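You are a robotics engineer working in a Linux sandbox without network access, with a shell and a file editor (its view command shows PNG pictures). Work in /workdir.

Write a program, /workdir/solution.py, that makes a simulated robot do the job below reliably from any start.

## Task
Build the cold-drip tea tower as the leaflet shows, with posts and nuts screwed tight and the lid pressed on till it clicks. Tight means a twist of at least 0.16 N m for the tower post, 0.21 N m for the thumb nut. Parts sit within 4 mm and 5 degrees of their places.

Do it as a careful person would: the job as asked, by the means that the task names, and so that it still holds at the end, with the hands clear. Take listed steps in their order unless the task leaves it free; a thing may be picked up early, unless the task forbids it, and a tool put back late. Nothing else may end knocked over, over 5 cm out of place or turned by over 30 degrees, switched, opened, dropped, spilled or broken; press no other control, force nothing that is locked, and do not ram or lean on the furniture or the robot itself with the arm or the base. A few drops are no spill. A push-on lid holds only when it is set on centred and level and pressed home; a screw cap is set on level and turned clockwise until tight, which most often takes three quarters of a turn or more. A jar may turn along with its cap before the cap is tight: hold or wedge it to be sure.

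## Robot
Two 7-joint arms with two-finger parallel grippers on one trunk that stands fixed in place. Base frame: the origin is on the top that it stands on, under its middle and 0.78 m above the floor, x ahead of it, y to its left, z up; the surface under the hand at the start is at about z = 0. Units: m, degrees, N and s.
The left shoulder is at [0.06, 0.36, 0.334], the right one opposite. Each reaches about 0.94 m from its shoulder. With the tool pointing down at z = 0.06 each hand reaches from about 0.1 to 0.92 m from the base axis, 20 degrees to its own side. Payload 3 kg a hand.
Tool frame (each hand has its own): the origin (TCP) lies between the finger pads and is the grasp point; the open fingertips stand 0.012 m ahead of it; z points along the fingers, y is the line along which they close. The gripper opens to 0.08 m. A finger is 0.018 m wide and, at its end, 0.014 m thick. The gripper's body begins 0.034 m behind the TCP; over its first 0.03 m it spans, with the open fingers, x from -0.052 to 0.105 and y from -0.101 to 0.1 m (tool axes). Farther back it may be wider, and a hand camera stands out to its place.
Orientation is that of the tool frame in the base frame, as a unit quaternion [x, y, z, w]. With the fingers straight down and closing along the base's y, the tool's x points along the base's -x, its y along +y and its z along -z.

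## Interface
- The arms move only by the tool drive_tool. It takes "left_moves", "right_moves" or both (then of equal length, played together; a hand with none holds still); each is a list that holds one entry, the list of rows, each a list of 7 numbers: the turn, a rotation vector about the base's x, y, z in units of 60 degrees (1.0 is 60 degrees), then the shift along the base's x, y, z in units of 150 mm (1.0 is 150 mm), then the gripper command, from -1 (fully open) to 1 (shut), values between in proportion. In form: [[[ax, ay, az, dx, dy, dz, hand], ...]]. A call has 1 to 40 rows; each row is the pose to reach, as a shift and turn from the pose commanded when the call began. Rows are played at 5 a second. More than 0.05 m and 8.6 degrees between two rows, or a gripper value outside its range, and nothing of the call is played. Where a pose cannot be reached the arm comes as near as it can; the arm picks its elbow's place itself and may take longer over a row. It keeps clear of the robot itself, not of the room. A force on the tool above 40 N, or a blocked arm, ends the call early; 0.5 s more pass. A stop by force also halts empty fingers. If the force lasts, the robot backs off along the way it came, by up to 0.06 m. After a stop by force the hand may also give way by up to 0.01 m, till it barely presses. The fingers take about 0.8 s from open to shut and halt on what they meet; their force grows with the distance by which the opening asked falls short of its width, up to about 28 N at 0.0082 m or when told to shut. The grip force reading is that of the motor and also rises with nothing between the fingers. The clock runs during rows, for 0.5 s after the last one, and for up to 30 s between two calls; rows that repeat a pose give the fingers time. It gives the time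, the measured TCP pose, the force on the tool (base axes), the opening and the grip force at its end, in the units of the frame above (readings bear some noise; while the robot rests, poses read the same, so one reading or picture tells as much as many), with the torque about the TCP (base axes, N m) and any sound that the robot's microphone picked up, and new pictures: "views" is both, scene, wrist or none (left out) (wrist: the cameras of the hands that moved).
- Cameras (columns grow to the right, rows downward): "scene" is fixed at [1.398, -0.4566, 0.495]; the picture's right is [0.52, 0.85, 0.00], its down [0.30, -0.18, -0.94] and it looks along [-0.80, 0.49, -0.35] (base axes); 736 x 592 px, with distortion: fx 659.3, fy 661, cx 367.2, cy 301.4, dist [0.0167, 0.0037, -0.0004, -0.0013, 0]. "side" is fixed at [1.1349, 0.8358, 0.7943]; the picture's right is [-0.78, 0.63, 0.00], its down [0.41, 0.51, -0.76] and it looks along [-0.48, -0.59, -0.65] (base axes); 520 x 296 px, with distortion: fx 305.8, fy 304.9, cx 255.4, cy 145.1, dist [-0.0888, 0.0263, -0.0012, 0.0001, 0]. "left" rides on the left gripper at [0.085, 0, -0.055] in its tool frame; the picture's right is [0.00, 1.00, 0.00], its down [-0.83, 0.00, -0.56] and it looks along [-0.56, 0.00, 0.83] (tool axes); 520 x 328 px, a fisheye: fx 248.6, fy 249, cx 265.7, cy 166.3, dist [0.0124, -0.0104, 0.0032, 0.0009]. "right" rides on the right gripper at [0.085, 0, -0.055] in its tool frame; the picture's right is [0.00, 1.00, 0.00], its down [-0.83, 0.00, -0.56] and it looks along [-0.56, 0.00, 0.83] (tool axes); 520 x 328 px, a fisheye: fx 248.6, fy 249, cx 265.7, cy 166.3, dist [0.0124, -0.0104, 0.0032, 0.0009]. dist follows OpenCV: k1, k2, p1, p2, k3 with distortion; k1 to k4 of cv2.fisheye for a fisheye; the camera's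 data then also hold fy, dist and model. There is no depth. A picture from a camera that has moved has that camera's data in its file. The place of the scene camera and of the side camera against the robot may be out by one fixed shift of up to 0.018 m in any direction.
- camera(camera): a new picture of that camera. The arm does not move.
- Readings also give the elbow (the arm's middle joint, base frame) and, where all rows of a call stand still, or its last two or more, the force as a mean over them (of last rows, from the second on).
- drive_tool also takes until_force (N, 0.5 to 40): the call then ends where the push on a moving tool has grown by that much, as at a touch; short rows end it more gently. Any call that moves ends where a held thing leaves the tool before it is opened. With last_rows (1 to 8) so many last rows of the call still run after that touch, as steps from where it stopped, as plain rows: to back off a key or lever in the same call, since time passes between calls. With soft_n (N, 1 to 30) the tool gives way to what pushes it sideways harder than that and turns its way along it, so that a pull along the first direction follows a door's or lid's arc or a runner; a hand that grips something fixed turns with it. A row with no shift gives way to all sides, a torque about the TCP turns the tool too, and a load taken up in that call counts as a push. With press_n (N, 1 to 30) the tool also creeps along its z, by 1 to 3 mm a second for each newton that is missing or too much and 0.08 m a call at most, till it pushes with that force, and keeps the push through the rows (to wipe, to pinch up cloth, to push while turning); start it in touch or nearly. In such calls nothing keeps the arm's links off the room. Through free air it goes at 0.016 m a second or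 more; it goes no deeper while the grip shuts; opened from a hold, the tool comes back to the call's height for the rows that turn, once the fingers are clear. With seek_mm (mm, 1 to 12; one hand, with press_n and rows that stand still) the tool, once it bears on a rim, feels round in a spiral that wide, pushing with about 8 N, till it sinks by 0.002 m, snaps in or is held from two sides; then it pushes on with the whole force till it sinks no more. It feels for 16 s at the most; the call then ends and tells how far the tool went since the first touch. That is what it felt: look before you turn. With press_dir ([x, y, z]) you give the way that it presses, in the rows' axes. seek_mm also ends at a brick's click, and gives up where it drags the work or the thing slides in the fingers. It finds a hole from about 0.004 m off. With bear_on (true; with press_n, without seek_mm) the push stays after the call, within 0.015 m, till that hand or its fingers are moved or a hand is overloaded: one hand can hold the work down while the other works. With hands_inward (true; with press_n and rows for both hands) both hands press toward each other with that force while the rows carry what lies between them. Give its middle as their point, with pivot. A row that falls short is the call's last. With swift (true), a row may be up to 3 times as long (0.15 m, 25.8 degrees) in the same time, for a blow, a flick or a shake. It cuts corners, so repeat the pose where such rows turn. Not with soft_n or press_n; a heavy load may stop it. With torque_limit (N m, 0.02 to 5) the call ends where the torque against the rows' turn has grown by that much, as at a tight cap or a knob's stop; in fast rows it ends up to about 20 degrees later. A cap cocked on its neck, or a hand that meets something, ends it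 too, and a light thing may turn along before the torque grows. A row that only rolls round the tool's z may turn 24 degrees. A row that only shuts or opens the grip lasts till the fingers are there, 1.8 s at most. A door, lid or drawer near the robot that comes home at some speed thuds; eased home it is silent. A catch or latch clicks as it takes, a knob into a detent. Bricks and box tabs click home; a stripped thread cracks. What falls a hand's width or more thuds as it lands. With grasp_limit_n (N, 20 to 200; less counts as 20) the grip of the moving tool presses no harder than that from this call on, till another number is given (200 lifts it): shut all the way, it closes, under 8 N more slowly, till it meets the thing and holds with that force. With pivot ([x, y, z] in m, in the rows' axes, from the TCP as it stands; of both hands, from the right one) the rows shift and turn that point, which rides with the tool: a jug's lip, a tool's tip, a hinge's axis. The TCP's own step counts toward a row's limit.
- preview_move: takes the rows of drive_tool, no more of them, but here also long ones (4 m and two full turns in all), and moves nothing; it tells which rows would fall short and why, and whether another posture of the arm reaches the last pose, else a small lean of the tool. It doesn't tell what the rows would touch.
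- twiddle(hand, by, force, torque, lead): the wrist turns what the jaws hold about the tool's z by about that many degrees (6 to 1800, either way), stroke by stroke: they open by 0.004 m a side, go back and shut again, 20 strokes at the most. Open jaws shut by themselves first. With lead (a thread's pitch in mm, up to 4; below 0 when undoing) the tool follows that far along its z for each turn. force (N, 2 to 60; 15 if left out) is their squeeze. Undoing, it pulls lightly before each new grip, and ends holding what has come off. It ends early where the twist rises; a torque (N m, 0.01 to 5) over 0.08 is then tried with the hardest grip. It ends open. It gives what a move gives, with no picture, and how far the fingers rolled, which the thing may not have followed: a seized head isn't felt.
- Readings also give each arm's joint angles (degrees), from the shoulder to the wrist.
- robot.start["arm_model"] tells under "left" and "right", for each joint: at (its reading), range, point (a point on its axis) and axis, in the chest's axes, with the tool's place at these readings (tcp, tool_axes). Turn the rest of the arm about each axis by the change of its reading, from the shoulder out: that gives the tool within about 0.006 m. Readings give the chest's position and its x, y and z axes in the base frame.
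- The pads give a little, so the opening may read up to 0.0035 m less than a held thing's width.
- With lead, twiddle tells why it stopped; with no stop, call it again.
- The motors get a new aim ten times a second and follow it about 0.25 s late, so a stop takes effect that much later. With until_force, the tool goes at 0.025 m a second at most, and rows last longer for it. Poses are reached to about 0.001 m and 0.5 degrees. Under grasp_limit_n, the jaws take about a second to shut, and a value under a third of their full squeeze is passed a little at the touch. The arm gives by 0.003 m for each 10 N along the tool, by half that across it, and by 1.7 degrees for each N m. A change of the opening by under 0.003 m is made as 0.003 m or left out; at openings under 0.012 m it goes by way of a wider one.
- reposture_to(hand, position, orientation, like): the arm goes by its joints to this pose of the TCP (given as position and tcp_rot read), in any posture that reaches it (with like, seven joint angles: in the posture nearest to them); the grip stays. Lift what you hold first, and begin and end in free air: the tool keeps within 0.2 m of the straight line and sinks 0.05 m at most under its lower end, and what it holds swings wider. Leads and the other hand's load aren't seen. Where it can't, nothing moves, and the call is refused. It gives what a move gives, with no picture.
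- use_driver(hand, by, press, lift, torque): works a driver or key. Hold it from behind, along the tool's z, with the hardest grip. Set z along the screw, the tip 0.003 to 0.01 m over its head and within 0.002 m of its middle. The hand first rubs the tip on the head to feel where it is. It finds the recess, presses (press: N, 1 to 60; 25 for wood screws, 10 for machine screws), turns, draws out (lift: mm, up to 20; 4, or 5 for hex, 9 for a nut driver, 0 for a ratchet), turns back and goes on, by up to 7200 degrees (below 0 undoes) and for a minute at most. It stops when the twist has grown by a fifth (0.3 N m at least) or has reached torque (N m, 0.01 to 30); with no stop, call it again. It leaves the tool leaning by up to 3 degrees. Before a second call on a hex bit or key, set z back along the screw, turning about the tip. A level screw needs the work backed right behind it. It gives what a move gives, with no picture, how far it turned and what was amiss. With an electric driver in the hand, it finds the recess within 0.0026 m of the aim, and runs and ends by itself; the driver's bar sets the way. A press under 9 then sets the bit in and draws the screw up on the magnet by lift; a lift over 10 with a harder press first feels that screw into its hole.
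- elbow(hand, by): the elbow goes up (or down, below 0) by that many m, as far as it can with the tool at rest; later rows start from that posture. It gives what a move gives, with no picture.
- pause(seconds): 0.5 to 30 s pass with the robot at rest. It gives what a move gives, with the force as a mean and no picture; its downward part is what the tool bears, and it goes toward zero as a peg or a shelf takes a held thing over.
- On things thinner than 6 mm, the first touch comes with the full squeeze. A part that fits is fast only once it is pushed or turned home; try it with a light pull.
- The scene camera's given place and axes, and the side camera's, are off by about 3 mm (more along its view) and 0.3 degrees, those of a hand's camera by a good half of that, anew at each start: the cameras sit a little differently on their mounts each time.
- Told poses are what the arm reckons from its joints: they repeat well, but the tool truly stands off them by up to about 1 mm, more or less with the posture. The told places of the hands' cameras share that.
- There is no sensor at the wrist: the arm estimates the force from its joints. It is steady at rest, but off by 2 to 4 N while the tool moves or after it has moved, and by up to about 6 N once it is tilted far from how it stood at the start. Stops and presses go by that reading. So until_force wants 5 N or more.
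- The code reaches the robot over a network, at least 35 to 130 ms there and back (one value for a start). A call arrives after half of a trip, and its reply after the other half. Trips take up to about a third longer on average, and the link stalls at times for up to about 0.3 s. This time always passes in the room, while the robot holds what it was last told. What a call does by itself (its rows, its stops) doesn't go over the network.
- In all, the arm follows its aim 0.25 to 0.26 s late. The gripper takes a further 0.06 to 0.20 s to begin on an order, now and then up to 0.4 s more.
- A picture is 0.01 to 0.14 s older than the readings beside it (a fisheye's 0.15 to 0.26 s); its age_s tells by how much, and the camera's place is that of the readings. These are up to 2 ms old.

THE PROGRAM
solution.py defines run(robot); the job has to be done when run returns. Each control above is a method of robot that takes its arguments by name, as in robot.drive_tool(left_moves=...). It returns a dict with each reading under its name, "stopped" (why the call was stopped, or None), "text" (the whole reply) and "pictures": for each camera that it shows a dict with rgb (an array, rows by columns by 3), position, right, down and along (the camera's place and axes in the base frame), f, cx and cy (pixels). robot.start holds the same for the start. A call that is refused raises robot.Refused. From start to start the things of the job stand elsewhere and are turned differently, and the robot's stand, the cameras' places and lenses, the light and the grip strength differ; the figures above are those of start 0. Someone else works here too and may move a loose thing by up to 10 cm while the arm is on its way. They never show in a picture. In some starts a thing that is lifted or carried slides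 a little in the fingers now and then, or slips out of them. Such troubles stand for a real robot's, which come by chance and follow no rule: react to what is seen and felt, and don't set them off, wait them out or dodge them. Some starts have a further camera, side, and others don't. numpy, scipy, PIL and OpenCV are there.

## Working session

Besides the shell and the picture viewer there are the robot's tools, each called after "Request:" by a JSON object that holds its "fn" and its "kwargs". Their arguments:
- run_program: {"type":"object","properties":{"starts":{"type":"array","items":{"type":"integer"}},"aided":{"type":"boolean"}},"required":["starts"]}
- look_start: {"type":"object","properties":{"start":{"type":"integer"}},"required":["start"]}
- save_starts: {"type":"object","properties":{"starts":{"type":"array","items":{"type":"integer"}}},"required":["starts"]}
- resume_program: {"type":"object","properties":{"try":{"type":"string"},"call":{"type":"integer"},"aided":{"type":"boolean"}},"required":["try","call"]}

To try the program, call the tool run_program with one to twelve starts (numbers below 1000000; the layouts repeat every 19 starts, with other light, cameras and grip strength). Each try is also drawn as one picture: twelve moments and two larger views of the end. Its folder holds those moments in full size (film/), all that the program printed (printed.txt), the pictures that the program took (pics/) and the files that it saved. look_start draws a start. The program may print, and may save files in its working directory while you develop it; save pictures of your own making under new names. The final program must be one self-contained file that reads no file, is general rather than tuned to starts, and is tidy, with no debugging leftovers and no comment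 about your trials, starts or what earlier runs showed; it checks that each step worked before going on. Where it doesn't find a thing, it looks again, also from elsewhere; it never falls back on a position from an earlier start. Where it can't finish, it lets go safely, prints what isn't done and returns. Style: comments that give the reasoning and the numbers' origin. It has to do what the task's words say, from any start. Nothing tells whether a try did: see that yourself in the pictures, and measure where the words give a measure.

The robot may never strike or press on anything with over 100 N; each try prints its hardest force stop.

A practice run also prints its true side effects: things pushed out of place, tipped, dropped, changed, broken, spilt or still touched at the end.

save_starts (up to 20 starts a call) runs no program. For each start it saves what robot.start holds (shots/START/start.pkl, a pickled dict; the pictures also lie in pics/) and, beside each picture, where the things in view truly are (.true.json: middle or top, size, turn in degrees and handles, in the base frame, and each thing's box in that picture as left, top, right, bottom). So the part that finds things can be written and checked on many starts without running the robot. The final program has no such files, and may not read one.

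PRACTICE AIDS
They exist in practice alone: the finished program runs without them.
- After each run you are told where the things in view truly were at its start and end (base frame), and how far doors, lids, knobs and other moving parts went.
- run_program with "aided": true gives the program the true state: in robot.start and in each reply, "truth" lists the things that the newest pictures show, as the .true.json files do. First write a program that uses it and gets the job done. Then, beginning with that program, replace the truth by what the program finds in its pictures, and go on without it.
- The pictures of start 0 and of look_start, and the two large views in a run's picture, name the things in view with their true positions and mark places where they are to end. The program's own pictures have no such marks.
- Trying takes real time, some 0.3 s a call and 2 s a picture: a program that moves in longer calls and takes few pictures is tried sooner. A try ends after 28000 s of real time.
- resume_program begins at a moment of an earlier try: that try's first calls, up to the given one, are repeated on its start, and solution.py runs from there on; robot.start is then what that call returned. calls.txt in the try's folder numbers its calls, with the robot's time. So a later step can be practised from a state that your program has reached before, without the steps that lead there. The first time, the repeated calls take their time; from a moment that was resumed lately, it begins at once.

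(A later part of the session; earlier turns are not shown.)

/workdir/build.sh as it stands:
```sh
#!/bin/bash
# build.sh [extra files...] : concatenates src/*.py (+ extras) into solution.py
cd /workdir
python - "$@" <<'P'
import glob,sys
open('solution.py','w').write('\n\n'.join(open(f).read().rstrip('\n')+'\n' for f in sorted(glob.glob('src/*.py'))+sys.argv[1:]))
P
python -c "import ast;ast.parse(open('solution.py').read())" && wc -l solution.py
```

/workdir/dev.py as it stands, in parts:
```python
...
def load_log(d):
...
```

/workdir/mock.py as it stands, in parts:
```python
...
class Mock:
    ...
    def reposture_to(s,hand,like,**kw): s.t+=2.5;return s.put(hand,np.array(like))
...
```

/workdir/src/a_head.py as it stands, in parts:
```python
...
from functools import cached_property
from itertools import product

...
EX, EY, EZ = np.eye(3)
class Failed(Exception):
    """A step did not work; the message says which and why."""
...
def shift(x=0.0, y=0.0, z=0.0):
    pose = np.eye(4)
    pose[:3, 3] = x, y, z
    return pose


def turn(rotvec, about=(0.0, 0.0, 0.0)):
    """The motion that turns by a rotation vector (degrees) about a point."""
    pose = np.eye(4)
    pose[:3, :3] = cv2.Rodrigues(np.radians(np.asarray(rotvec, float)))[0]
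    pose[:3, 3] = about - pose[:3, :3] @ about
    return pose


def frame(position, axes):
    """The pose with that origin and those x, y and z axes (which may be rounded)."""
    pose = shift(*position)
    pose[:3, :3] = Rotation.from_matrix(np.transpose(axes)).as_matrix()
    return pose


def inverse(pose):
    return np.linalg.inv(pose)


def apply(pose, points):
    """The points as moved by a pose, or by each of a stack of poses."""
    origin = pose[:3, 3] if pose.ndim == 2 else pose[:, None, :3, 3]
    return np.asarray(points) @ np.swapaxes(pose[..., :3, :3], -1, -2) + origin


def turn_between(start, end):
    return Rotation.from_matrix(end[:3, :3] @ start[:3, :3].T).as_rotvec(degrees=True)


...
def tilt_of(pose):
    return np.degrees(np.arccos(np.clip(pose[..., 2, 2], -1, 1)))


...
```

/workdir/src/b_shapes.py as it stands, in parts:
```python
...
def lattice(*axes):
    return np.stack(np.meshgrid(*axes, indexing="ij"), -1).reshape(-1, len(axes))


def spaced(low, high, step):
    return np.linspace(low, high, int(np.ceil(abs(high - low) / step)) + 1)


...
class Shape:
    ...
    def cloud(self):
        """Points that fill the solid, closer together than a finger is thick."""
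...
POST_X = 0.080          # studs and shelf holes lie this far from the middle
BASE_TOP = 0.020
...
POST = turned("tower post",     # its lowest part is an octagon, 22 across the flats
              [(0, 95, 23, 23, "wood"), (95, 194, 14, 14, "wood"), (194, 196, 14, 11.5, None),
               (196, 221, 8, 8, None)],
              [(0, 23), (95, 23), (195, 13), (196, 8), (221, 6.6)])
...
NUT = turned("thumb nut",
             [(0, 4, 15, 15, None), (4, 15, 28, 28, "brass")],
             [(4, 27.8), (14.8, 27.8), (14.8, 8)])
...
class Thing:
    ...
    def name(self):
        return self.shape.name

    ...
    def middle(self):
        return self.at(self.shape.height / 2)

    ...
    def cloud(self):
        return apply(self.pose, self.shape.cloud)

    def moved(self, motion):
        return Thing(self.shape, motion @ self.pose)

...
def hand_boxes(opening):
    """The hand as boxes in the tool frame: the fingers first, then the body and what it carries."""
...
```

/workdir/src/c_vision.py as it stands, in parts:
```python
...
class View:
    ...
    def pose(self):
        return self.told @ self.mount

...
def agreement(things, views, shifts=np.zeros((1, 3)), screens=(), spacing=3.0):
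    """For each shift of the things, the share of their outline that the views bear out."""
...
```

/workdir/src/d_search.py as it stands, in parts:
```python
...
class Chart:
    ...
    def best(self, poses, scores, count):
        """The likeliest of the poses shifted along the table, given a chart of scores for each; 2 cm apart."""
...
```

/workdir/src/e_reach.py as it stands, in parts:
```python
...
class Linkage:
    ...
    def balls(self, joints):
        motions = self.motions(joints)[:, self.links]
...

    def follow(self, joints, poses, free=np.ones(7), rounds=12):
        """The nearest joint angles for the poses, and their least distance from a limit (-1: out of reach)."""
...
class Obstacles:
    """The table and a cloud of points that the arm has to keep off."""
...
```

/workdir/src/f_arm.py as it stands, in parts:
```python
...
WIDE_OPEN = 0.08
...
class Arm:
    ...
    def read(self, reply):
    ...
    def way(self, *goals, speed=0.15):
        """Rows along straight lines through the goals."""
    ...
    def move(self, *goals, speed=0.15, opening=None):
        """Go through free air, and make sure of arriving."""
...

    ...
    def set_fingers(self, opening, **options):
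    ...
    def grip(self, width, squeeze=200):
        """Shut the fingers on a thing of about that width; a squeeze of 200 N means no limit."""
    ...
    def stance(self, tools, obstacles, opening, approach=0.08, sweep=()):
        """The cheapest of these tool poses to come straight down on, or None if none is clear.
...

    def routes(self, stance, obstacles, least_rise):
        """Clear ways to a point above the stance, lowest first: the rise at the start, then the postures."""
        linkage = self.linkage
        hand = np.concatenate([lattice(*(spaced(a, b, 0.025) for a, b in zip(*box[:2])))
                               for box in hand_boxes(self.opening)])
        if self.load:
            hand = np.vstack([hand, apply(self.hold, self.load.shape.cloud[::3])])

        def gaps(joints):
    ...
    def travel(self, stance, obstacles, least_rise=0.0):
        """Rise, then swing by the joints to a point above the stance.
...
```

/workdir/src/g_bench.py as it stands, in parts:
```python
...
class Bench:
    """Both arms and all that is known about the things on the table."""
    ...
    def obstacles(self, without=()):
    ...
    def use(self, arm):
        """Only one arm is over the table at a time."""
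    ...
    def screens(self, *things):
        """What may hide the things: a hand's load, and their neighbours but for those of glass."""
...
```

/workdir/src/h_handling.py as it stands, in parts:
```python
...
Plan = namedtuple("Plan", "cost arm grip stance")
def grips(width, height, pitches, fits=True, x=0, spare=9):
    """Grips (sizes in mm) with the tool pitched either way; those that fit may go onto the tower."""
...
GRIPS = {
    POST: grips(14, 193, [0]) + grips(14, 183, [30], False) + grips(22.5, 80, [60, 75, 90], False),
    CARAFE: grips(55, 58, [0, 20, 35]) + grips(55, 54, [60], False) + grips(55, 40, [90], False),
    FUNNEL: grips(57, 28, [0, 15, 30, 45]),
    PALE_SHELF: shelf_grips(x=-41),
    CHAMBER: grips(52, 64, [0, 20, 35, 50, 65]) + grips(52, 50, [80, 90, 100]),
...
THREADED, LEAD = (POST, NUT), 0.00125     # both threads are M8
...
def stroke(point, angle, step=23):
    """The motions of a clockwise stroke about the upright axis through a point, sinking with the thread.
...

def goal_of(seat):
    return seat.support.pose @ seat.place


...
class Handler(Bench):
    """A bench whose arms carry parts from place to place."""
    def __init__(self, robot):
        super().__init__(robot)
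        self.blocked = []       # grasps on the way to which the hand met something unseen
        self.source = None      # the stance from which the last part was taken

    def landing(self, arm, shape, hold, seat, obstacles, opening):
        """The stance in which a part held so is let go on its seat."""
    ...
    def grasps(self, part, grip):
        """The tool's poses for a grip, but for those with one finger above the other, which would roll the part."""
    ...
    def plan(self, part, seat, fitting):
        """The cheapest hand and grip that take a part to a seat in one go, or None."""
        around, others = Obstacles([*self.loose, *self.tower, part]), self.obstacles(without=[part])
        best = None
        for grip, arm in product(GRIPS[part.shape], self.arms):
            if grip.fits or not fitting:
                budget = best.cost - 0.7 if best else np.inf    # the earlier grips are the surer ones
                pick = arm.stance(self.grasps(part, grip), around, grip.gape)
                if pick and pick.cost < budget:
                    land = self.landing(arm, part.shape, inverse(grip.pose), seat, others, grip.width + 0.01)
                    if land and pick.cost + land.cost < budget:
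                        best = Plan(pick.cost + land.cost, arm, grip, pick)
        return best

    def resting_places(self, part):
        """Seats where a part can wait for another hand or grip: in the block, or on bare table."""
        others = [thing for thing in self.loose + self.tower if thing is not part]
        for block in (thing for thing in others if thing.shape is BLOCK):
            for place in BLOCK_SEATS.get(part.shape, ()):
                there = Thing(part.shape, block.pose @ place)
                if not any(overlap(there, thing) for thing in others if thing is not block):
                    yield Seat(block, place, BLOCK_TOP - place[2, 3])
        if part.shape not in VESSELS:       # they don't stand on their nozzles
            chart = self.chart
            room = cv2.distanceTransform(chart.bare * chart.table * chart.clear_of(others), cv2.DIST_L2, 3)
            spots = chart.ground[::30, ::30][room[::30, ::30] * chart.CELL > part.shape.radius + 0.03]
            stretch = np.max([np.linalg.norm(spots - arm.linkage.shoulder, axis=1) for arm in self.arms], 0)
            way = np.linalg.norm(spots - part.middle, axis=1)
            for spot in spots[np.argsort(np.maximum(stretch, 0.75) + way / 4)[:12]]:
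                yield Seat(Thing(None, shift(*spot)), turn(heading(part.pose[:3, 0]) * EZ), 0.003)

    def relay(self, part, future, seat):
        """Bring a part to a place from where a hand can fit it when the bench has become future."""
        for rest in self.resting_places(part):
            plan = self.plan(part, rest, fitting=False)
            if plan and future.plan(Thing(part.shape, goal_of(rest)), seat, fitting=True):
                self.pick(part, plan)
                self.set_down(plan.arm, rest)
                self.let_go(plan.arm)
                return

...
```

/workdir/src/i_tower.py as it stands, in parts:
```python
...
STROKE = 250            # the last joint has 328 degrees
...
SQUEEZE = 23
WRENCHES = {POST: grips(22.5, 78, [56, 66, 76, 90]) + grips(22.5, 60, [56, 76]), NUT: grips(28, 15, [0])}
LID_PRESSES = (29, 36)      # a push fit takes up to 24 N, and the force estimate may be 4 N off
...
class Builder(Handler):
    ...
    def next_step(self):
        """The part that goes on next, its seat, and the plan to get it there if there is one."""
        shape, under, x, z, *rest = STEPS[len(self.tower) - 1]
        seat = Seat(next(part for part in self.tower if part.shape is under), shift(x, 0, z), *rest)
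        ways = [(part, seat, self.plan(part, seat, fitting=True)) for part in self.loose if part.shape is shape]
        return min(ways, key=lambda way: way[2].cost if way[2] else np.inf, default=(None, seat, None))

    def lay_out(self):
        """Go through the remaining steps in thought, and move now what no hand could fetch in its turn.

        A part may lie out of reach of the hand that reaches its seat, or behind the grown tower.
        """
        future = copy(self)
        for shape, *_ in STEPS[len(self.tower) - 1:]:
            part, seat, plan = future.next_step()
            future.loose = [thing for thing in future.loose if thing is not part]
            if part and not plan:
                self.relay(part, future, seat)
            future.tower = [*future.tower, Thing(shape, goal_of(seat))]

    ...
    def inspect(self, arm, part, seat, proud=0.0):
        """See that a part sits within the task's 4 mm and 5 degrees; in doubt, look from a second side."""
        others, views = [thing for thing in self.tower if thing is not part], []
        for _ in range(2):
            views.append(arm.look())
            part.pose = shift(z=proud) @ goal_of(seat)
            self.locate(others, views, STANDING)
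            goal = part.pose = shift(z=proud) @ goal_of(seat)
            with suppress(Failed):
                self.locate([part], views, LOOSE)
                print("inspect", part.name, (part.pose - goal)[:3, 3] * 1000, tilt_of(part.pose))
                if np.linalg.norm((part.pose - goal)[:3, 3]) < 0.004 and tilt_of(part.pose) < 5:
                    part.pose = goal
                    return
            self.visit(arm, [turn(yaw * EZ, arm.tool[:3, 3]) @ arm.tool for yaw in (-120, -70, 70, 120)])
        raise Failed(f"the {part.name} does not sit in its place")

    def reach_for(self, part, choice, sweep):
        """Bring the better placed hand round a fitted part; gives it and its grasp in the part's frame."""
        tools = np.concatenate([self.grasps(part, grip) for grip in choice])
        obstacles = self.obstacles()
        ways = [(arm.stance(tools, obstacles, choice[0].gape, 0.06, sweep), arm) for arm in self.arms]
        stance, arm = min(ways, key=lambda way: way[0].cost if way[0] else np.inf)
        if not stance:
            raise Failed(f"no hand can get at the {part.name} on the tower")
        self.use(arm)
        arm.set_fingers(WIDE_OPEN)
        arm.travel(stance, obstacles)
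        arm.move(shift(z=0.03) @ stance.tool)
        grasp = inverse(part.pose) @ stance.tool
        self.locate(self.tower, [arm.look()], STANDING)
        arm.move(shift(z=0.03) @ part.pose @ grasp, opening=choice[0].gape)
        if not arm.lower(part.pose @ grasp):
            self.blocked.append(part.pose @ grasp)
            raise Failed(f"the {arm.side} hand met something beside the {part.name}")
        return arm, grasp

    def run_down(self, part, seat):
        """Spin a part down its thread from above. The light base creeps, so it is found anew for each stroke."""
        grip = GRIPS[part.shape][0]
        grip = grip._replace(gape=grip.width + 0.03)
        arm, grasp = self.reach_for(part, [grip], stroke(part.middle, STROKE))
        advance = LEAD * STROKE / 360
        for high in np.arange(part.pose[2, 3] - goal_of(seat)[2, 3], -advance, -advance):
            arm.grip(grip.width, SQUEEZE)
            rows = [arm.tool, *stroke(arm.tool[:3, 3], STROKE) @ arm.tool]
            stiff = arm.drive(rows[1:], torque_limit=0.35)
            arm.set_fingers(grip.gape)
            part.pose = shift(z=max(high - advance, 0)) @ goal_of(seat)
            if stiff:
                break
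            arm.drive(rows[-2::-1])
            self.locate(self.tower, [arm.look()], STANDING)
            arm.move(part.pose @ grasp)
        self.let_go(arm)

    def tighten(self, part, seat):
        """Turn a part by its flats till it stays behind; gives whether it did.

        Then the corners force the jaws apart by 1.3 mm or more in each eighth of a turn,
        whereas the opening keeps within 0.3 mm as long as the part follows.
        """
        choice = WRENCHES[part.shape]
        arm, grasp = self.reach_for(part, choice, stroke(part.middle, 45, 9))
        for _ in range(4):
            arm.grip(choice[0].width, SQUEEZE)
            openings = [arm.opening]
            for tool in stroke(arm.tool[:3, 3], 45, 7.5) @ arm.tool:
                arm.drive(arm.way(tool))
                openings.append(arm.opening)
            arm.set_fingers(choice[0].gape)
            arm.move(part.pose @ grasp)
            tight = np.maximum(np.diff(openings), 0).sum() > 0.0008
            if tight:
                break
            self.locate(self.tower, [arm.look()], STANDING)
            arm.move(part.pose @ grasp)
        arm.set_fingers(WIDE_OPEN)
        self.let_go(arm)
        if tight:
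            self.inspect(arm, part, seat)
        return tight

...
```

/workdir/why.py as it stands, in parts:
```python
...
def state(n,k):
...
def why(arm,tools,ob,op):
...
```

```bash
cd /workdir && python - <<'E'
p='src/i_tower.py';s=open(p).read()
s=s.replace('''                print("inspect", part.name, (part.pose - goal)[:3, 3] * 1000, tilt_of(part.pose))
''','')
s=s.replace('''        ways = [(part, seat, self.plan(part, seat, fitting=True)) for part in self.loose if part.shape is shape]
        return min(ways, key=lambda way: way[2].cost if way[2] else np.inf, default=(None, seat, None))
''','''        part = plan = None
        for thing in self.loose:
            if thing.shape is shape and not plan:
                part, plan = thing, self.plan(thing, seat, fitting=True)
        return part, seat, plan
''')
s=s.replace('''            if part and not plan:
''','''            self.loose.sort(key=lambda thing: thing is part)    # so twins are taken in this order later
            if part and not plan:
''')
open(p,'w').write(s)
E
cat >> devhook.py <<'E'
def _truth_err(t,v):
    c=[x for x in v.truth if x['name']==t.name and 'centre' in x]
    if not c: return ''
    c=min(c,key=lambda x:np.linalg.norm(x['centre']-t.middle));return f" err{((t.middle-c['centre'])*1e3).round(1)} trueT{c['tilt']}"
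_locate=Bench.locate
def _devlocate(self,things,views,slack):
    t=things[0];before=t.pose.copy();ok='FAIL'
    try: _locate(self,things,views,slack);ok=''
    finally:
        a=agreement(things,views[-3:],np.outer((0,-.005,.005),t.pose[:3,0]),self.screens(*things))
        print(f"  #{SPY.n} v{views[-1].n} {sys._getframe(1).f_code.co_name} {t.name} m{a[0]:.2f}/{max(a[1:]):.2f} d{((t.pose-before)[:3,3]*1e3).round(1)} T{tilt_of(t.pose):.1f}{_truth_err(t,views[-1])} {ok}")
Bench.locate=_devlocate
_mh=Handler.measure_hold
def _devmh(self,arm,view):
    t=arm.load;h=arm.hold.copy();ok='FAIL'
    try: _mh(self,arm,view);ok=''
    finally:
        d=arm.hold@inverse(h);print(f"  #{SPY.n} v{view.n} hold {t.name} m{t.match:.2f} slip{(d[:3,3]*1e3).round(1)} piv{turn_between(h,arm.hold).round(1)}{_truth_err(t,view)} {ok}")
Handler.measure_hold=_devmh
_sv=Bench.survey
def _devsv(self):
    _sv(self);print(f"#{SPY.n} survey",'; '.join(f"{t.name.split()[-1][:5]} {t.match*100:.0f}"+(f" T{tilt_of(t.pose):.0f}" if tilt_of(t.pose)>1 else '') for t in self.tower[:1]+self.loose))
Bench.survey=_devsv
_pk=Handler.pick
def _devpk(self,part,plan):
    print(f"#{SPY.n} PICK {sys._getframe(1).f_code.co_name} {part.name} {part.middle.round(3)} {plan.arm.side} pitch{180-tilt_of(plan.grip.pose):.0f} h{plan.grip.pose[2,3]*1e3:.0f} cost{plan.cost:.1f}");_pk(self,part,plan)
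Handler.pick=_devpk
E
cat > t2.py <<'E'
from why import *
V=load_log('010_start6');pickle.dump([(t.name,t.pose) for t in V[16].things],open('v/things6.pkl','wb'))
b,parts,seat=state(6,2)
for p in b.tower[1:]:
    print(p.middle,[(t.name,t.middle[:2].round(2)) for t in b.loose+b.tower if t is not p and cKDTree(t.cloud()).query(p.cloud())[0].min()<.25 and t.shape.height>.04])
    for g in WRENCHES[POST]:
        tools=b.grasps(p,g)
        print('  ',round(float(180-tilt_of(g.pose))),[why(arm,tools,b.obstacles(),g.gape) for arm in b.arms],[[int(bool(arm.stance(tools,b.obstacles(),g.gape,.06,stroke(p.middle,a,9)))) for a in (18,27,45)] for arm in b.arms])
E
python t2.py
```

```text
[0.5521 0.1285 0.1302] [('teapot', array([0.35, 0.33])), ('water tank', array([0.67, 0.05])), ('tea carafe', array([0.72, 0.2 ])), ('leaf chamber', array([ 0.56, -0.08])), ('steel beaker', array([0.27, 0.11])), ('tower post', array([0.56, 0.29]))]
   56 ['ik245 f9 b5 hand23 arm31', 'ik399 f9 b5 hand90 arm50'] [[1, 0, 0], [1, 0, 0]]
   56 ['ik367 f9 b0 hand0 arm50', 'ik610 f9 b0 hand0 arm50'] [[0, 0, 0], [0, 0, 0]]
   66 ['ik181 f9 b6 hand4 arm-8', 'ik402 f9 b0 hand0 arm50'] [[0, 0, 0], [0, 0, 0]]
   66 ['ik312 f9 b0 hand0 arm43', 'ik611 f9 b0 hand0 arm50'] [[0, 0, 0], [0, 0, 0]]
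   76 ['ik152 f9 b-1 hand0 arm21', 'ik326 f9 b-1 hand0 arm30'] [[0, 0, 0], [0, 0, 0]]
   76 ['ik276 f9 b0 hand0 arm20', 'ik514 f9 b6 hand20 arm29'] [[0, 0, 0], [0, 0, 0]]
   90 ['ik135 f9 b-15 hand0 arm-8', 'ik235 f9 b-15 hand0 arm18'] [[0, 0, 0], [0, 0, 0]]
   90 ['ik245 f9 b0 hand0 arm-8', 'ik383 f9 b0 hand0 arm18'] [[0, 0, 0], [0, 0, 0]]
   56 ['ik240 f9 b5 hand18 arm-3', 'ik406 f9 b4 hand1 arm-46'] [[0, 0, 0], [0, 0, 0]]
   56 ['ik354 f9 b0 hand0 arm50', 'ik611 f9 b0 hand0 arm50'] [[0, 0, 0], [0, 0, 0]]
   76 ['ik140 f9 b-19 hand0 arm5', 'ik316 f9 b-19 hand0 arm26'] [[0, 0, 0], [0, 0, 0]]
   76 ['ik263 f9 b0 hand0 arm5', 'ik500 f9 b6 hand20 arm12'] [[0, 0, 0], [0, 0, 0]]
[0.5555 0.2884 0.1303] [('teapot', array([0.35, 0.33])), ('water tank', array([0.67, 0.05])), ('tea carafe', array([0.72, 0.2 ])), ('tower post', array([0.55, 0.13]))]
   56 ['ik238 f9 b5 hand40 arm44', 'ik417 f9 b5 hand288 arm50'] [[0, 0, 0], [1, 1, 1]]
   56 ['ik222 f9 b0 hand0 arm47', 'ik611 f9 b0 hand0 arm50'] [[0, 0, 0], [0, 0, 0]]
   66 ['ik145 f9 b0 hand0 arm24', 'ik427 f9 b13 hand200 arm50'] [[0, 0, 0], [1, 1, 1]]
   66 ['ik189 f9 b0 hand0 arm24', 'ik612 f9 b0 hand0 arm50'] [[0, 0, 0], [0, 0, 0]]
   76 ['ik93 f9 b-1 hand0 arm-5', 'ik417 f9 b-1 hand0 arm50'] [[0, 0, 0], [0, 0, 0]]
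   76 ['ik156 f9 b0 hand0 arm22', 'ik605 f9 b11 hand298 arm50'] [[0, 0, 0], [1, 1, 1]]
   90 ['ik84 f9 b-15 hand0 arm16', 'ik329 f9 b-15 hand0 arm35'] [[0, 0, 0], [0, 0, 0]]
   90 ['ik142 f9 b0 hand0 arm16', 'ik507 f9 b23 hand165 arm34'] [[0, 0, 0], [1, 1, 1]]
   56 ['ik228 f9 b0 hand0 arm42', 'ik424 f9 b5 hand184 arm50'] [[0, 0, 0], [1, 1, 1]]
   56 ['ik220 f9 b0 hand0 arm42', 'ik609 f9 b0 hand0 arm50'] [[0, 0, 0], [0, 0, 0]]
   76 ['ik89 f9 b-19 hand0 arm-11', 'ik415 f9 b-19 hand0 arm50'] [[0, 0, 0], [0, 0, 0]]
   76 ['ik152 f9 b0 hand0 arm17', 'ik602 f9 b10 hand298 arm50'] [[0, 0, 0], [1, 1, 1]]
```

```bash
cd /workdir && python - <<'E'
p='src/i_tower.py';s=open(p).read()
s=s.replace("grips(22.5, 78, [56, 66, 76, 90]) + grips(22.5, 60, [56, 76])","grips(22.5, 85, [56, 64, 74, 90])")
s=s.replace('''    def reach_for(self, part, choice, sweep):
        """Bring the better placed hand round a fitted part; gives it and its grasp in the part's frame."""
        tools = np.concatenate([self.grasps(part, grip) for grip in choice])
        obstacles = self.obstacles()
        ways = [(arm.stance(tools, obstacles, choice[0].gape, 0.06, sweep), arm) for arm in self.arms]
        stance, arm = min(ways, key=lambda way: way[0].cost if way[0] else np.inf)
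        if not stance:
            raise Failed(f"no hand can get at the {part.name} on the tower")
        self.use(arm)
        arm.set_fingers(WIDE_OPEN)
        arm.travel(stance, obstacles)
''','''    def plan_stroke(self, part, choice, angle, obstacles):
        """The cheapest hand and grip for turning a fitted part by that angle, or None."""
        sweep = stroke(part.middle, angle, min(angle / 5, 23))
        ways = [(arm, grip, arm.stance(self.grasps(part, grip), obstacles, grip.gape, 0.06, sweep))
                for arm, grip in product(self.arms, choice)]
        return min((Plan(way[2].cost, *way) for way in ways if way[2]), key=cost_of, default=None)

    def order_studs(self):
        """Begin with the stud that will be harder to get at once the other post stands."""
        base, = self.tower
        posts = [Thing(POST, base.pose @ shift(x, 0, BASE_TOP)) for x in (-POST_X, POST_X)]
        obstacles = Obstacles([base, *posts, *(thing for thing in self.loose if thing.shape is not POST)])
        first, second = (cost_of(self.plan_stroke(post, WRENCHES[POST], 45, obstacles)) for post in posts)
        if second > first:
            base.pose = base.pose @ turn(180 * EZ)

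    def reach_for(self, part, plan):
        """Bring the open hand round a fitted part; gives its grasp in the part's frame."""
        if not plan:
            raise Failed(f"no hand can get at the {part.name} on the tower")
        _, arm, grip, stance = plan
        self.use(arm)
        arm.set_fingers(WIDE_OPEN)
        arm.travel(stance, self.obstacles())
''')
s=s.replace("opening=choice[0].gape)\n        if not arm.lower","opening=grip.gape)\n        if not arm.lower").replace("        return arm, grasp\n","        return grasp\n")
s=s.replace('''        arm, grasp = self.reach_for(part, [grip], stroke(part.middle, STROKE))
        advance = LEAD * STROKE / 360
''','''        plan = self.plan_stroke(part, [grip], STROKE, self.obstacles())
        grasp, arm, advance = self.reach_for(part, plan), plan.arm, LEAD * STROKE / 360
''')
s=s.replace('''        choice = WRENCHES[part.shape]
        arm, grasp = self.reach_for(part, choice, stroke(part.middle, 45, 9))
''','''        for angle in (45, 30):      # where room is short, two thirds of a flat mostly do
            plan = self.plan_stroke(part, WRENCHES[part.shape], angle, self.obstacles())
            if plan:
                break
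        grasp, arm, grip = self.reach_for(part, plan), plan.arm, plan.grip
''').replace("choice[0].","grip.").replace("stroke(arm.tool[:3, 3], 45, 7.5)","stroke(arm.tool[:3, 3], angle, 7.5)")
s=s.replace('''        future = copy(self)
''','''        if len(self.tower) == 1:
            self.order_studs()
        future = copy(self)
''')
open(p,'w').write(s)
p='src/h_handling.py';s=open(p).read()
s=s.replace('''def goal_of(seat):''','''def cost_of(plan):
    return plan.cost if plan else np.inf


def goal_of(seat):''')
s=s.replace("budget = best.cost - 0.7 if best else np.inf    #","budget = cost_of(best) - 0.7    #")
open(p,'w').write(s)
E
./build.sh devhook.py; (timeout 3000 python mock.py > v/mock.txt 2>&1 &); sleep 200; cat v/mock.txt
```

```text
1789 solution.py
0 t576 calls 446 pics 113 cpu 125 RELAY leaf chamber chamber:l20/2 RELAY thumb nut RELAY tank lid lid:r15/2 SHORT:travel spreader:l15/2 FAILED no hand can get the thumb nut to its place fit_next
1 t640 calls 492 pics 115 cpu 108 RELAY thumb nut FAILED no hand can get the thumb nut to its place fit_next
2 t53 calls 44 pics 12 cpu 53 RELAY filter stone stone:r30/3 RELAY thumb nut FAILED there is no clear way for the left arm fit_next>pick>pick>use>park>visit>travel
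```

```bash
cd /workdir && pkill -f mock.py; cat > t2.py <<'E'
from why import *
for n in (0,1):
  for k in (9,10):
    b,parts,seat=state(n,k);print(n,k,'seat',goal_of(seat)[:2,3],[(p.middle[:2],bool(b.plan(p,seat,True))) for p in parts],[bool(b.landing(a,NUT,inverse(GRIPS[NUT][0].pose),seat,b.obstacles(),.038)) for a in b.arms])
    print([(tuple(goal_of(r)[:2,3].round(2).tolist()),int(bool(b.plan(Thing(NUT,goal_of(r)),seat,True)))) for r in b.resting_places(parts[-1])])
R=pickle.load(open('v/route2.pkl','rb'));print({k:R[k] for k in('side','joints','opening','load','least')},R['tool'][:3,3],R['stance'][2],R['stance'][1][:3,3])
E
python t2.py
```

```text
0 9 seat [0.5682 0.1471] [(array([0.6815, 0.2291]), False), (array([0.712 , 0.3525]), False)] [True, True]
[((0.42, 0.2), 0), ((0.36, 0.2), 1), ((0.36, 0.14), 0), ((0.3, 0.2), 1), ((0.36, 0.08), 0), ((0.3, 0.14), 1), ((0.66, 0.02), 1), ((0.3, 0.08), 1), ((0.24, 0.2), 1), ((0.24, 0.14), 1), ((0.66, 0.08), 1), ((0.18, 0.26), 1)]
0 10 seat [0.5657 0.3071] [(array([0.712 , 0.3525]), False)] [False, True]
[((0.42, 0.2), 0), ((0.36, 0.2), 1), ((0.36, 0.14), 0), ((0.3, 0.2), 1), ((0.36, 0.08), 0), ((0.3, 0.14), 1), ((0.66, 0.02), 1), ((0.3, 0.08), 1), ((0.24, 0.2), 1), ((0.24, 0.14), 0), ((0.66, 0.08), 0), ((0.18, 0.26), 0)]
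1 9 seat [0.5081 0.0014] [(array([0.6256, 0.0355]), False), (array([ 0.7116, -0.0058]), True)] [True, True]
[((0.36, -0.04), 1), ((0.72, 0.02), 1), ((0.36, -0.1), 1), ((0.72, -0.04), 1), ((0.3, -0.04), 1), ((0.24, 0.02), 1), ((0.24, -0.04), 1), ((0.6, -0.16), 1), ((0.24, -0.1), 0), ((0.36, 0.26), 1), ((0.72, 0.08), 1), ((0.18, 0.02), 1)]
1 10 seat [0.5059 0.1614] [(array([ 0.7116, -0.0058]), True)] [True, True]
[((0.66, 0.02), 0), ((0.36, -0.04), 1), ((0.72, 0.02), 1), ((0.66, 0.08), 0), ((0.36, -0.1), 1), ((0.72, -0.04), 1), ((0.3, -0.04), 1), ((0.24, 0.02), 1), ((0.24, -0.04), 1), ((0.6, -0.16), 1), ((0.24, -0.1), 0), ((0.36, 0.26), 1)]
{'side': 'left', 'joints': array([ 90.0441,  12.0495, -45.7239, 158.6435,  34.117 ,  15.4529,  93.8065]), 'opening': 0.040999999999999995, 'load': None, 'least': 0.0} [0.36  0.14  0.072] [-41.9639 -28.1574   0.     133.858   -0.0042  74.3121 -41.9679] [0.36   0.6298 0.42  ]
```

```bash
cd /workdir && python - <<'E'
p='src/f_arm.py';s=open(p).read()
a=s.index('    def routes(self')
s=s[:a]+'''    def route(self, stance, obstacles, least_rise, margin):
        """The lowest way to a point above the stance that keeps the margin: a rise and the postures after it."""
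        linkage = self.linkage
        hand = np.concatenate([lattice(*(spaced(a, b, 0.025) for a, b in zip(*box[:2])))
                               for box in hand_boxes(self.opening)])
        if self.load:
            hand = np.vstack([hand, apply(self.hold, self.load.shape.cloud[::3])])

        def clear(joints):
            return ((obstacles.gaps(apply(linkage.tools(joints), hand)) > margin)
                    & (obstacles.gaps(linkage.balls(joints), linkage.radii) > margin / 2))

        def column(tool, joints, least):
            for rise in np.arange(least, 0.42, 0.04):
                (joints,), spare = linkage.follow(joints, shift(z=rise) @ tool[None])
                if spare[0] < 0:
                    return
                if clear(joints[None]):
                    yield rise, joints

        hoist = np.array([0, -1, 0, 0, 0, 1, 0])    # shoulder up and wrist down: the tool rises, upright
        arches = [(0, ()), *product((8, 16, 28, 45), ((0.5,), (0.1, 0.9)))]
        ways = product(column(self.tool, self.joints, 0), column(stance.tool, stance.joints, least_rise), arches)
        for (rise, start), (_, end), (arch, shares) in sorted(
                ways, key=lambda way: way[0][0] + way[1][0] + np.sqrt(way[2][0]) / 10):
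            tops = [np.clip(start + share * (end - start) + arch * hoist, linkage.low + 3, linkage.high - 3)
                    for share in shares]
            legs = [np.linspace(a, b, 4 + int(np.abs(b - a).max() / 3)) for a, b in pairwise([start, *tops, end])]
            if all(clear(leg[::5]).all() and clear(leg).all() for leg in legs):
                return rise, [joints for leg in legs for joints in self.stops(leg)]
        return None

    def stops(self, leg):
        """Where to stop on a way by the joints: reposture_to lets the tool stray by 0.2 m and sag by 0.05 m."""
        path = self.linkage.tools(leg)[:, :3, 3]
        stray = np.linalg.norm(path - np.linspace(path[0], path[-1], len(path)), axis=1).max()
        if stray < 0.15 and min(path[0, 2], path[-1, 2]) - path[:, 2].min() < 0.03:
            return [leg[-1]]
        return self.stops(leg[:len(leg) // 2 + 1]) + self.stops(leg[len(leg) // 2:])

    def travel(self, stance, obstacles, least_rise=0.0):
        """Rise, then swing by the joints to a point above the stance.

        Going by the joints keeps the elbow in the planned place; rows would let it wander.
        """
        route = self.route(stance, obstacles, least_rise, 0.025) or self.route(stance, obstacles, least_rise, 0.01)
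        if not route:
            raise Failed(f"there is no clear way for the {self.side} arm")
        rise, postures = route
        if rise:
            self.move(shift(z=rise) @ self.tool)
        for joints in postures:
            tool = self.linkage.tools(joints[None])[0]
            self.read(self.robot.reposture_to(
                hand=self.side, position=tool[:3, 3].tolist(), like=joints.tolist(),
                orientation=Rotation.from_matrix(tool[:3, :3]).as_quat().tolist()))
            if self.reply["stopped"]:
                raise Failed(f"the {self.side} arm stopped on its way: {self.reply['stopped']}")
'''
open(p,'w').write(s)
p='src/a_head.py';s=open(p).read()
s=s.replace("from itertools import product","from itertools import pairwise, product")
open(p,'w').write(s)
p='src/h_handling.py';s=open(p).read()
s=s.replace('''        self.source = None      # the stance from which the last part was taken
''','''        self.source = None      # the stance from which the last part was taken
        self.creep = []         # shifts that the tower may yet make, for plans made in advance
''')
s=s.replace('''        around, others = Obstacles([*self.loose, *self.tower, part]), self.obstacles(without=[part])
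''','''        crept = [thing.moved(motion) for thing, motion in product(self.tower, self.creep)]
        around, others = Obstacles([*self.loose, *self.tower, *crept, part]), self.obstacles(without=[part])
''')
s=s.replace('''            stretch = np.max([np.linalg.norm(spots - arm.linkage.shoulder, axis=1) for arm in self.arms], 0)
            way = np.linalg.norm(spots - part.middle, axis=1)
            for spot in spots[np.argsort(np.maximum(stretch, 0.75) + way / 4)[:12]]:
''','''            reaches = np.array([np.linalg.norm(spots - arm.linkage.shoulder, axis=1) for arm in self.arms])
            strain = np.abs(reaches - np.clip(reaches, 0.6, 0.75)).sum(0)       # neither folded nor stretched
            for spot in spots[np.argsort(strain + np.linalg.norm(spots - part.middle, axis=1) / 4)[:20]]:
''')
s=s.replace('''            plan = self.plan(part, rest, fitting=False)
            if plan and future.plan(Thing(part.shape, goal_of(rest)), seat, fitting=True):
''','''            plan = (future.plan(Thing(part.shape, goal_of(rest)), seat, fitting=True)
                    and self.plan(part, rest, fitting=False))
            if plan:
''')
open(p,'w').write(s)
p='src/i_tower.py';s=open(p).read()
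s=s.replace('''        future = copy(self)
''','''        future = copy(self)
        future.creep = [shift(x, y) for x, y in product((-0.012, 0.012), repeat=2)]
''')
open(p,'w').write(s)
E
./build.sh devhook.py; (timeout 3000 python mock.py > v/mock.txt 2>&1 &)
```

```text
1801 solution.py
```

Request:
{"fn": "run_program", "kwargs": {"starts": [15,14,8,12], "aided": true}}

```text
start 15: the program ran to its end; ended at 945 s after 416 calls; force stops 0; side effects: none; picture: runs/014_start15/film.png
truly, at the start (base frame, m): tower base middle [0.533, 0.096, 0.017], turned 100.0 degrees; pale shelf middle [0.69, 0.439, 0.014], turned -77.0 degrees; dark shelf middle [0.561, 0.45, 0.017], turned 107.0 degrees; tea carafe middle [0.618, -0.115, 0.031], turned 87.0 degrees; steel funnel middle [0.634, -0.207, 0.014], turned -101.0 degrees; leaf chamber middle [0.495, -0.179, 0.048], turned 88.0 degrees; filter stone middle [0.496, -0.422, 0.019], turned 176.0 degrees; drip spreader middle [0.636, -0.34, 0.009], turned 133.0 degrees; water tank middle [0.499, -0.089, 0.06], turned 88.0 degrees; tower post middle [0.49, -0.304, 0.115], turned 88.0 degrees; thumb nut middle [0.734, 0.266, 0.008], turned 135.0 degrees; tower post middle [0.492, -0.249, 0.115], turned 88.0 degrees; thumb nut middle [0.606, 0.273, 0.008], turned 85.0 degrees; tank lid middle [0.769, -0.173, 0.016], turned 82.0 degrees; parts block middle [0.494, -0.194, 0.017], turned 88.0 degrees; leaflet middle [0.283, -0.322, 0.133], turned 102.0 degrees
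truly, at the end (base frame, m): tower base middle [0.519, 0.101, 0.017], turned 91.0 degrees; pale shelf middle [0.69, 0.439, 0.014], turned -77.0 degrees; dark shelf middle [0.561, 0.45, 0.017], turned 107.0 degrees; tea carafe middle [0.618, -0.115, 0.031], turned 87.0 degrees; steel funnel middle [0.634, -0.207, 0.014], turned -101.0 degrees; leaf chamber middle [0.495, -0.179, 0.048], turned 88.0 degrees; filter stone middle [0.496, -0.422, 0.019], turned 176.0 degrees; drip spreader middle [0.636, -0.34, 0.009], turned 133.0 degrees; water tank middle [0.499, -0.089, 0.06], turned 88.0 degrees; tower post middle [0.49, -0.304, 0.115], turned 88.0 degrees; thumb nut middle [0.734, 0.266, 0.008], turned 135.0 degrees; tower post middle [0.52, 0.021, 0.131], turned -148.0 degrees; thumb nut middle [0.606, 0.273, 0.008], turned 85.0 degrees; tank lid middle [0.769, -0.173, 0.016], turned 82.0 degrees; tasting bowl middle [0.34, 0.54, 0.015], turned 90.0 degrees
real 1686 s he steel funnel, fit the pale shelf, fit the leaf chamber, fit the filter stone, fit the drip spreader, fit the dark shelf, fit the thumb nut, fit the thumb nut, fit the water tank, fit the tank lid.

start 14: the program ran to its end; ended at 1439 s after 683 calls; force stops 0; side effects: none; picture: runs/014_start14/film.png
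truly, at the start (base frame, m): tower base middle [0.72, 0.195, 0.017], turned 90.0 degrees; pale shelf middle [0.71, 0.467, 0.018], turned -80.0 degrees; dark shelf middle [0.582, 0.532, 0.015], turned 95.0 degrees; tea carafe middle [0.543, 0.162, 0.031], turned 17.0 degrees; steel funnel middle [0.658, -0.235, 0.014], turned 59.0 degrees; leaf chamber middle [0.604, -0.023, 0.036], turned -7.0 degrees; filter stone middle [0.68, -0.123, 0.019], turned -128.0 degrees; drip spreader middle [0.801, -0.107, 0.009], turned -134.0 degrees; water tank middle [0.534, 0.054, 0.06], turned 90.0 degrees; tower post middle [0.533, -0.161, 0.115], turned 90.0 degrees; thumb nut middle [0.557, 0.331, 0.008], turned -59.0 degrees; tower post middle [0.533, -0.106, 0.115], turned 90.0 degrees; thumb nut middle [0.716, -0.003, 0.008], turned -73.0 degrees; tank lid middle [0.773, -0.227, 0.016], turned 86.0 degrees; teapot lid middle [0.347, 0.281, 0.116], turned 150.0 degrees; leaflet middle [0.322, -0.211, 0.133], turned 92.0 degrees
truly, at the end (base frame, m): tower base middle [0.719, 0.194, 0.017], turned 91.0 degrees; pale shelf middle [0.71, 0.467, 0.018], turned -80.0 degrees; dark shelf middle [0.582, 0.532, 0.015], turned 95.0 degrees; tea carafe middle [0.72, 0.194, 0.046], turned -19.0 degrees; steel funnel middle [0.46, 0.02, 0.014], turned 74.0 degrees; leaf chamber middle [0.604, -0.023, 0.036], turned -7.0 degrees; filter stone middle [0.68, -0.123, 0.019], turned -128.0 degrees; drip spreader middle [0.61, 0.137, 0.009], turned 179.0 degrees; water tank middle [0.535, 0.053, 0.06], turned 89.0 degrees; tower post middle [0.718, 0.274, 0.131], turned -90.0 degrees; thumb nut middle [0.557, 0.331, 0.008], turned -59.0 degrees; tower post middle [0.72, 0.114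, 0.131], turned 167.0 degrees; thumb nut middle [0.716, -0.003, 0.008], turned -73.0 degrees; tank lid middle [0.539, 0.26, 0.016], turned -77.0 degrees; tasting bowl middle [0.39, 0.64, 0.015], turned 90.0 degrees; tasting bowl middle [0.25, 0.55, 0.015], turned 90.0 degrees
real 2335 s he steel funnel, fit the pale shelf, fit the leaf chamber, fit the filter stone, fit the drip spreader, fit the dark shelf, fit the thumb nut, fit the thumb nut, fit the water tank, fit the tank lid.

start 8: the program ran to its end; ended at 1134 s after 499 calls; force stops 0; side effects: none; picture: runs/014_start8/film.png
truly, at the start (base frame, m): tower base middle [0.495, 0.066, 0.017], turned -100.0 degrees; pale shelf middle [0.556, 0.396, 0.018], turned 99.0 degrees; dark shelf middle [0.441, 0.415, 0.018], turned -98.0 degrees; tea carafe middle [0.635, 0.081, 0.031], turned -154.0 degrees; steel funnel middle [0.581, -0.147, 0.014], turned 88.0 degrees; leaf chamber middle [0.563, -0.354, 0.036], turned 29.0 degrees; filter stone middle [0.613, -0.246, 0.019], turned 91.0 degrees; drip spreader middle [0.688, -0.063, 0.009], turned -59.0 degrees; water tank middle [0.361, -0.115, 0.03], turned 90.0 degrees; tower post middle [0.47, -0.31, 0.115], turned 90.0 degrees; thumb nut middle [0.663, 0.216, 0.008], turned -173.0 degrees; tower post middle [0.47, -0.255, 0.115], turned 90.0 degrees; thumb nut middle [0.436, 0.223, 0.008], turned 23.0 degrees; tank lid middle [0.668, -0.343, 0.016], turned 167.0 degrees; teapot lid middle [0.247, 0.181, 0.116], turned 150.0 degrees; shelf rest middle [0.511, 0.389, 0.006], turned 99.0 degrees
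truly, at the end (base frame, m): tower base middle [0.492, 0.088, 0.017], turned -112.0 degrees; pale shelf middle [0.556, 0.396, 0.018], turned 99.0 degrees; dark shelf middle [0.441, 0.415, 0.018], turned -98.0 degrees; tea carafe middle [0.635, 0.081, 0.031], turned -154.0 degrees; steel funnel middle [0.581, -0.147, 0.014], turned 88.0 degrees; leaf chamber middle [0.563, -0.354, 0.036], turned 29.0 degrees; filter stone middle [0.613, -0.246, 0.019], turned 91.0 degrees; drip spreader middle [0.688, -0.063, 0.009], turned -59.0 degrees; water tank middle [0.363, -0.113, 0.029], turned 90.0 degrees; tower post middle [0.47, -0.31, 0.115], turned 90.0 degrees; thumb nut middle [0.362, 0.019, 0.008], turned -119.0 degrees; tower post middle [0.462, 0.014, 0.131], turned -83.0 degrees; thumb nut middle [0.432, 0.225, 0.008], turned 33.0 degrees; tank lid middle [0.668, -0.343, 0.016], turned 167.0 degrees; tasting bowl middle [0.29, 0.54, 0.015], turned 90.0 degrees
real 2667 s he steel funnel, fit the pale shelf, fit the leaf chamber, fit the filter stone, fit the drip spreader, fit the dark shelf, fit the thumb nut, fit the thumb nut, fit the water tank, fit the tank lid.

start 12: the program ran to its end; ended at 987 s after 413 calls; force stops 0; side effects: none; picture: runs/014_start12/film.png
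truly, at the start (base frame, m): tower base middle [0.605, 0.115, 0.017], turned 92.0 degrees; pale shelf middle [0.638, 0.372, 0.018], turned 99.0 degrees; dark shelf middle [0.549, 0.358, 0.018], turned 99.0 degrees; tea carafe middle [0.378, -0.017, 0.031], turned 58.0 degrees; steel funnel middle [0.676, -0.318, 0.014], turned 124.0 degrees; leaf chamber middle [0.611, -0.35, 0.027], turned 64.0 degrees; filter stone middle [0.453, -0.432, 0.019], turned 87.0 degrees; drip spreader middle [0.706, -0.198, 0.009], turned -111.0 degrees; water tank middle [0.638, -0.108, 0.033], turned 133.0 degrees; tower post middle [0.498, -0.311, 0.115], turned 83.0 degrees; thumb nut middle [0.736, -0.022, 0.008], turned 33.0 degrees; tower post middle [0.504, -0.256, 0.115], turned 83.0 degrees; thumb nut middle [0.732, 0.368, 0.008], turned 48.0 degrees; tank lid middle [0.711, -0.101, 0.016], turned 174.0 degrees; parts block middle [0.51, -0.202, 0.017], turned 83.0 degrees; teapot lid middle [0.297, 0.181, 0.116], turned 150.0 degrees
truly, at the end (base frame, m): tower base middle [0.606, 0.111, 0.017], turned 90.0 degrees; pale shelf middle [0.638, 0.372, 0.018], turned 99.0 degrees; dark shelf middle [0.549, 0.358, 0.018], turned 99.0 degrees; tea carafe middle [0.378, -0.017, 0.031], turned 58.0 degrees; steel funnel middle [0.676, -0.318, 0.014], turned 124.0 degrees; leaf chamber middle [0.611, -0.35, 0.027], turned 64.0 degrees; filter stone middle [0.453, -0.432, 0.019], turned 87.0 degrees; drip spreader middle [0.706, -0.198, 0.009], turned -111.0 degrees; water tank middle [0.638, -0.108, 0.033], turned 133.0 degrees; tower post middle [0.605, 0.031, 0.131], turned -132.0 degrees; thumb nut middle [0.48, 0.021, 0.008], turned 100.0 degrees; tower post middle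 [0.421, -0.252, 0.09], turned 73.0 degrees; thumb nut middle [0.732, 0.368, 0.008], turned 48.0 degrees; tank lid middle [0.711, -0.101, 0.016], turned 174.0 degrees; tasting bowl middle [0.34, 0.54, 0.015], turned 90.0 degrees
real 2511 s he steel funnel, fit the pale shelf, fit the leaf chamber, fit the filter stone, fit the drip spreader, fit the dark shelf, fit the thumb nut, fit the thumb nut, fit the water tank, fit the tank lid.
```

```bash
cd /workdir && cat v/mock.txt; grep -h "Setback\|While\|Error" runs/014_*/log.txt
```

```text
0 t584 calls 449 pics 113 cpu 382 RELAY leaf chamber chamber:l20/2 RELAY thumb nut nut:l15/3 RELAY tank lid lid:r15/2 spreader:l15/2 FAILED no hand can get the thumb nut to its place fit_next
1 t650 calls 496 pics 115 cpu 288 RELAY thumb nut FAILED no hand can get the thumb nut to its place fit_next
2 t556 calls 429 pics 107 cpu 214 RELAY filter stone stone:r30/3 RELAY thumb nut chamber:r20/3 spreader:r15/2 FAILED no hand can get the thumb nut to its place fit_next
3 t741 calls 565 pics 133 cpu 163 RELAY tower post RELAY steel funnel funnel:l15/2 RELAY thumb nut RELAY tank lid lid:r15/6 FAILED no hand can get the thumb nut to its place fit_next
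4 t160 calls 124 pics 35 cpu 223 RELAY tower post RELAY pale shelf SHORT:relay RELAY filter stone stone:r15/3 RELAY thumb nut nut:r15/6 RELAY tank lid lid:r30/6 FAILED there is no clear way for the right arm lay_out>relay>relay>set_down>travel
5 t565 calls 432 pics 107 cpu 247 RELAY thumb nut RELAY tank lid lid:r15/4 spreader:l15/3 FAILED no hand can get the thumb nut to its place fit_next
6 t656 calls 498 pics 115 cpu 230 RELAY thumb nut nut:l15/5 FAILED no hand can get the thumb nut to its place fit_next
7 t542 calls 423 pics 107 cpu 243 RELAY thumb nut RELAY tank lid lid:r15/5 spreader:l15/3 FAILED no hand can get the thumb nut to its place fit_next
8 t641 calls 491 pics 115 cpu 293 RELAY thumb nut FAILED no hand can get the thumb nut to its place fit_next
9 t840 calls 634 pics 143 cpu 330 
10 t661 calls 500 pics 115 cpu 395 RELAY thumb nut spreader:r15/2 FAILED no hand can get the thumb nut to its place fit_next
11 t643 calls 495 pics 115 cpu 459 RELAY thumb nut FAILED no hand can get the thumb nut to its place fit_next
12 t655 calls 499 pics 115 cpu 336 RELAY thumb nut chamber:r65/6 FAILED no hand can get the thumb nut to its place fit_next
13 t169 calls 132 pics 36 cpu 392 RELAY tower post RELAY tea carafe carafe:r20/2 RELAY steel funnel funnel:r15/4 RELAY filter stone RELAY thumb nut nut:r15/7 nut:l15/5 RELAY tank lid lid:r45/6 FAILED there is no clear way for the left arm lay_out>relay>relay>pick>pick>use>park>visit>travel
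14 t878 calls 671 pics 155 cpu 390 RELAY steel funnel funnel:r15/2 RELAY tank lid lid:r30/4 spreader:r45/8
15 t832 calls 631 pics 143 cpu 335 
16 t590 calls 451 pics 113 cpu 263 RELAY leaf chamber chamber:r20/2 RELAY thumb nut nut:l15/3 RELAY tank lid FAILED no hand can get the thumb nut to its place fit_next
17 t883 calls 675 pics 155 cpu 159 RELAY tea carafe RELAY filter stone
Setback: the right hand did not get where it was sent: None.
While putting a part aside, the right hand did not get where it was sent: None.
Setback: the tower base is not where it was.
Setback: the right hand closed to 0.000 m on a part of 0.014 m.
Setback: the tower base is not where it was.
Setback: the tower base is not where it was.
Setback: the tower base is not where it was.
Setback: the tower base is not where it was.
Setback: the tower post does not sit in its place.
Setback: row 1 steps farther than a row can; nothing moved.
Setback: the left hand did not get where it was sent: stopped in row 3 (left hand): the held thing left the tool; the commanded pose is now the measured one.
Setback: the right hand did not get where it was sent: stopped in row 4 (right hand): the held thing left the tool; the commanded pose is now the measured one.
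Setback: the left hand closed to 0.043 m on a part of 0.057 m.
Setback: the left hand met something beside the steel funnel.
Setback: the left hand closed to 0.043 m on a part of 0.057 m.
Setback: the left hand closed to 0.043 m on a part of 0.057 m.
Setback: the tower base is not where it was.
Setback: row 1 steps farther than a row can; nothing moved.
Setback: the tower base is not where it was.
Setback: the left hand met something beside the tower post.
Setback: the tower base is not where it was.
Setback: the right hand closed to 0.000 m on a part of 0.014 m.
Setback: the right hand did not get where it was sent: stopped in row 6 (right hand): the held thing left the tool; the commanded pose is now the measured one.
Setback: the tower base is not where it was.
Setback: the tower base is not where it was.
Setback: the tower base is not where it was.
Setback: the right hand met something beside the tower post.
Setback: the right hand met something beside the tower post.
Setback: the right hand met something beside the tower post.
```

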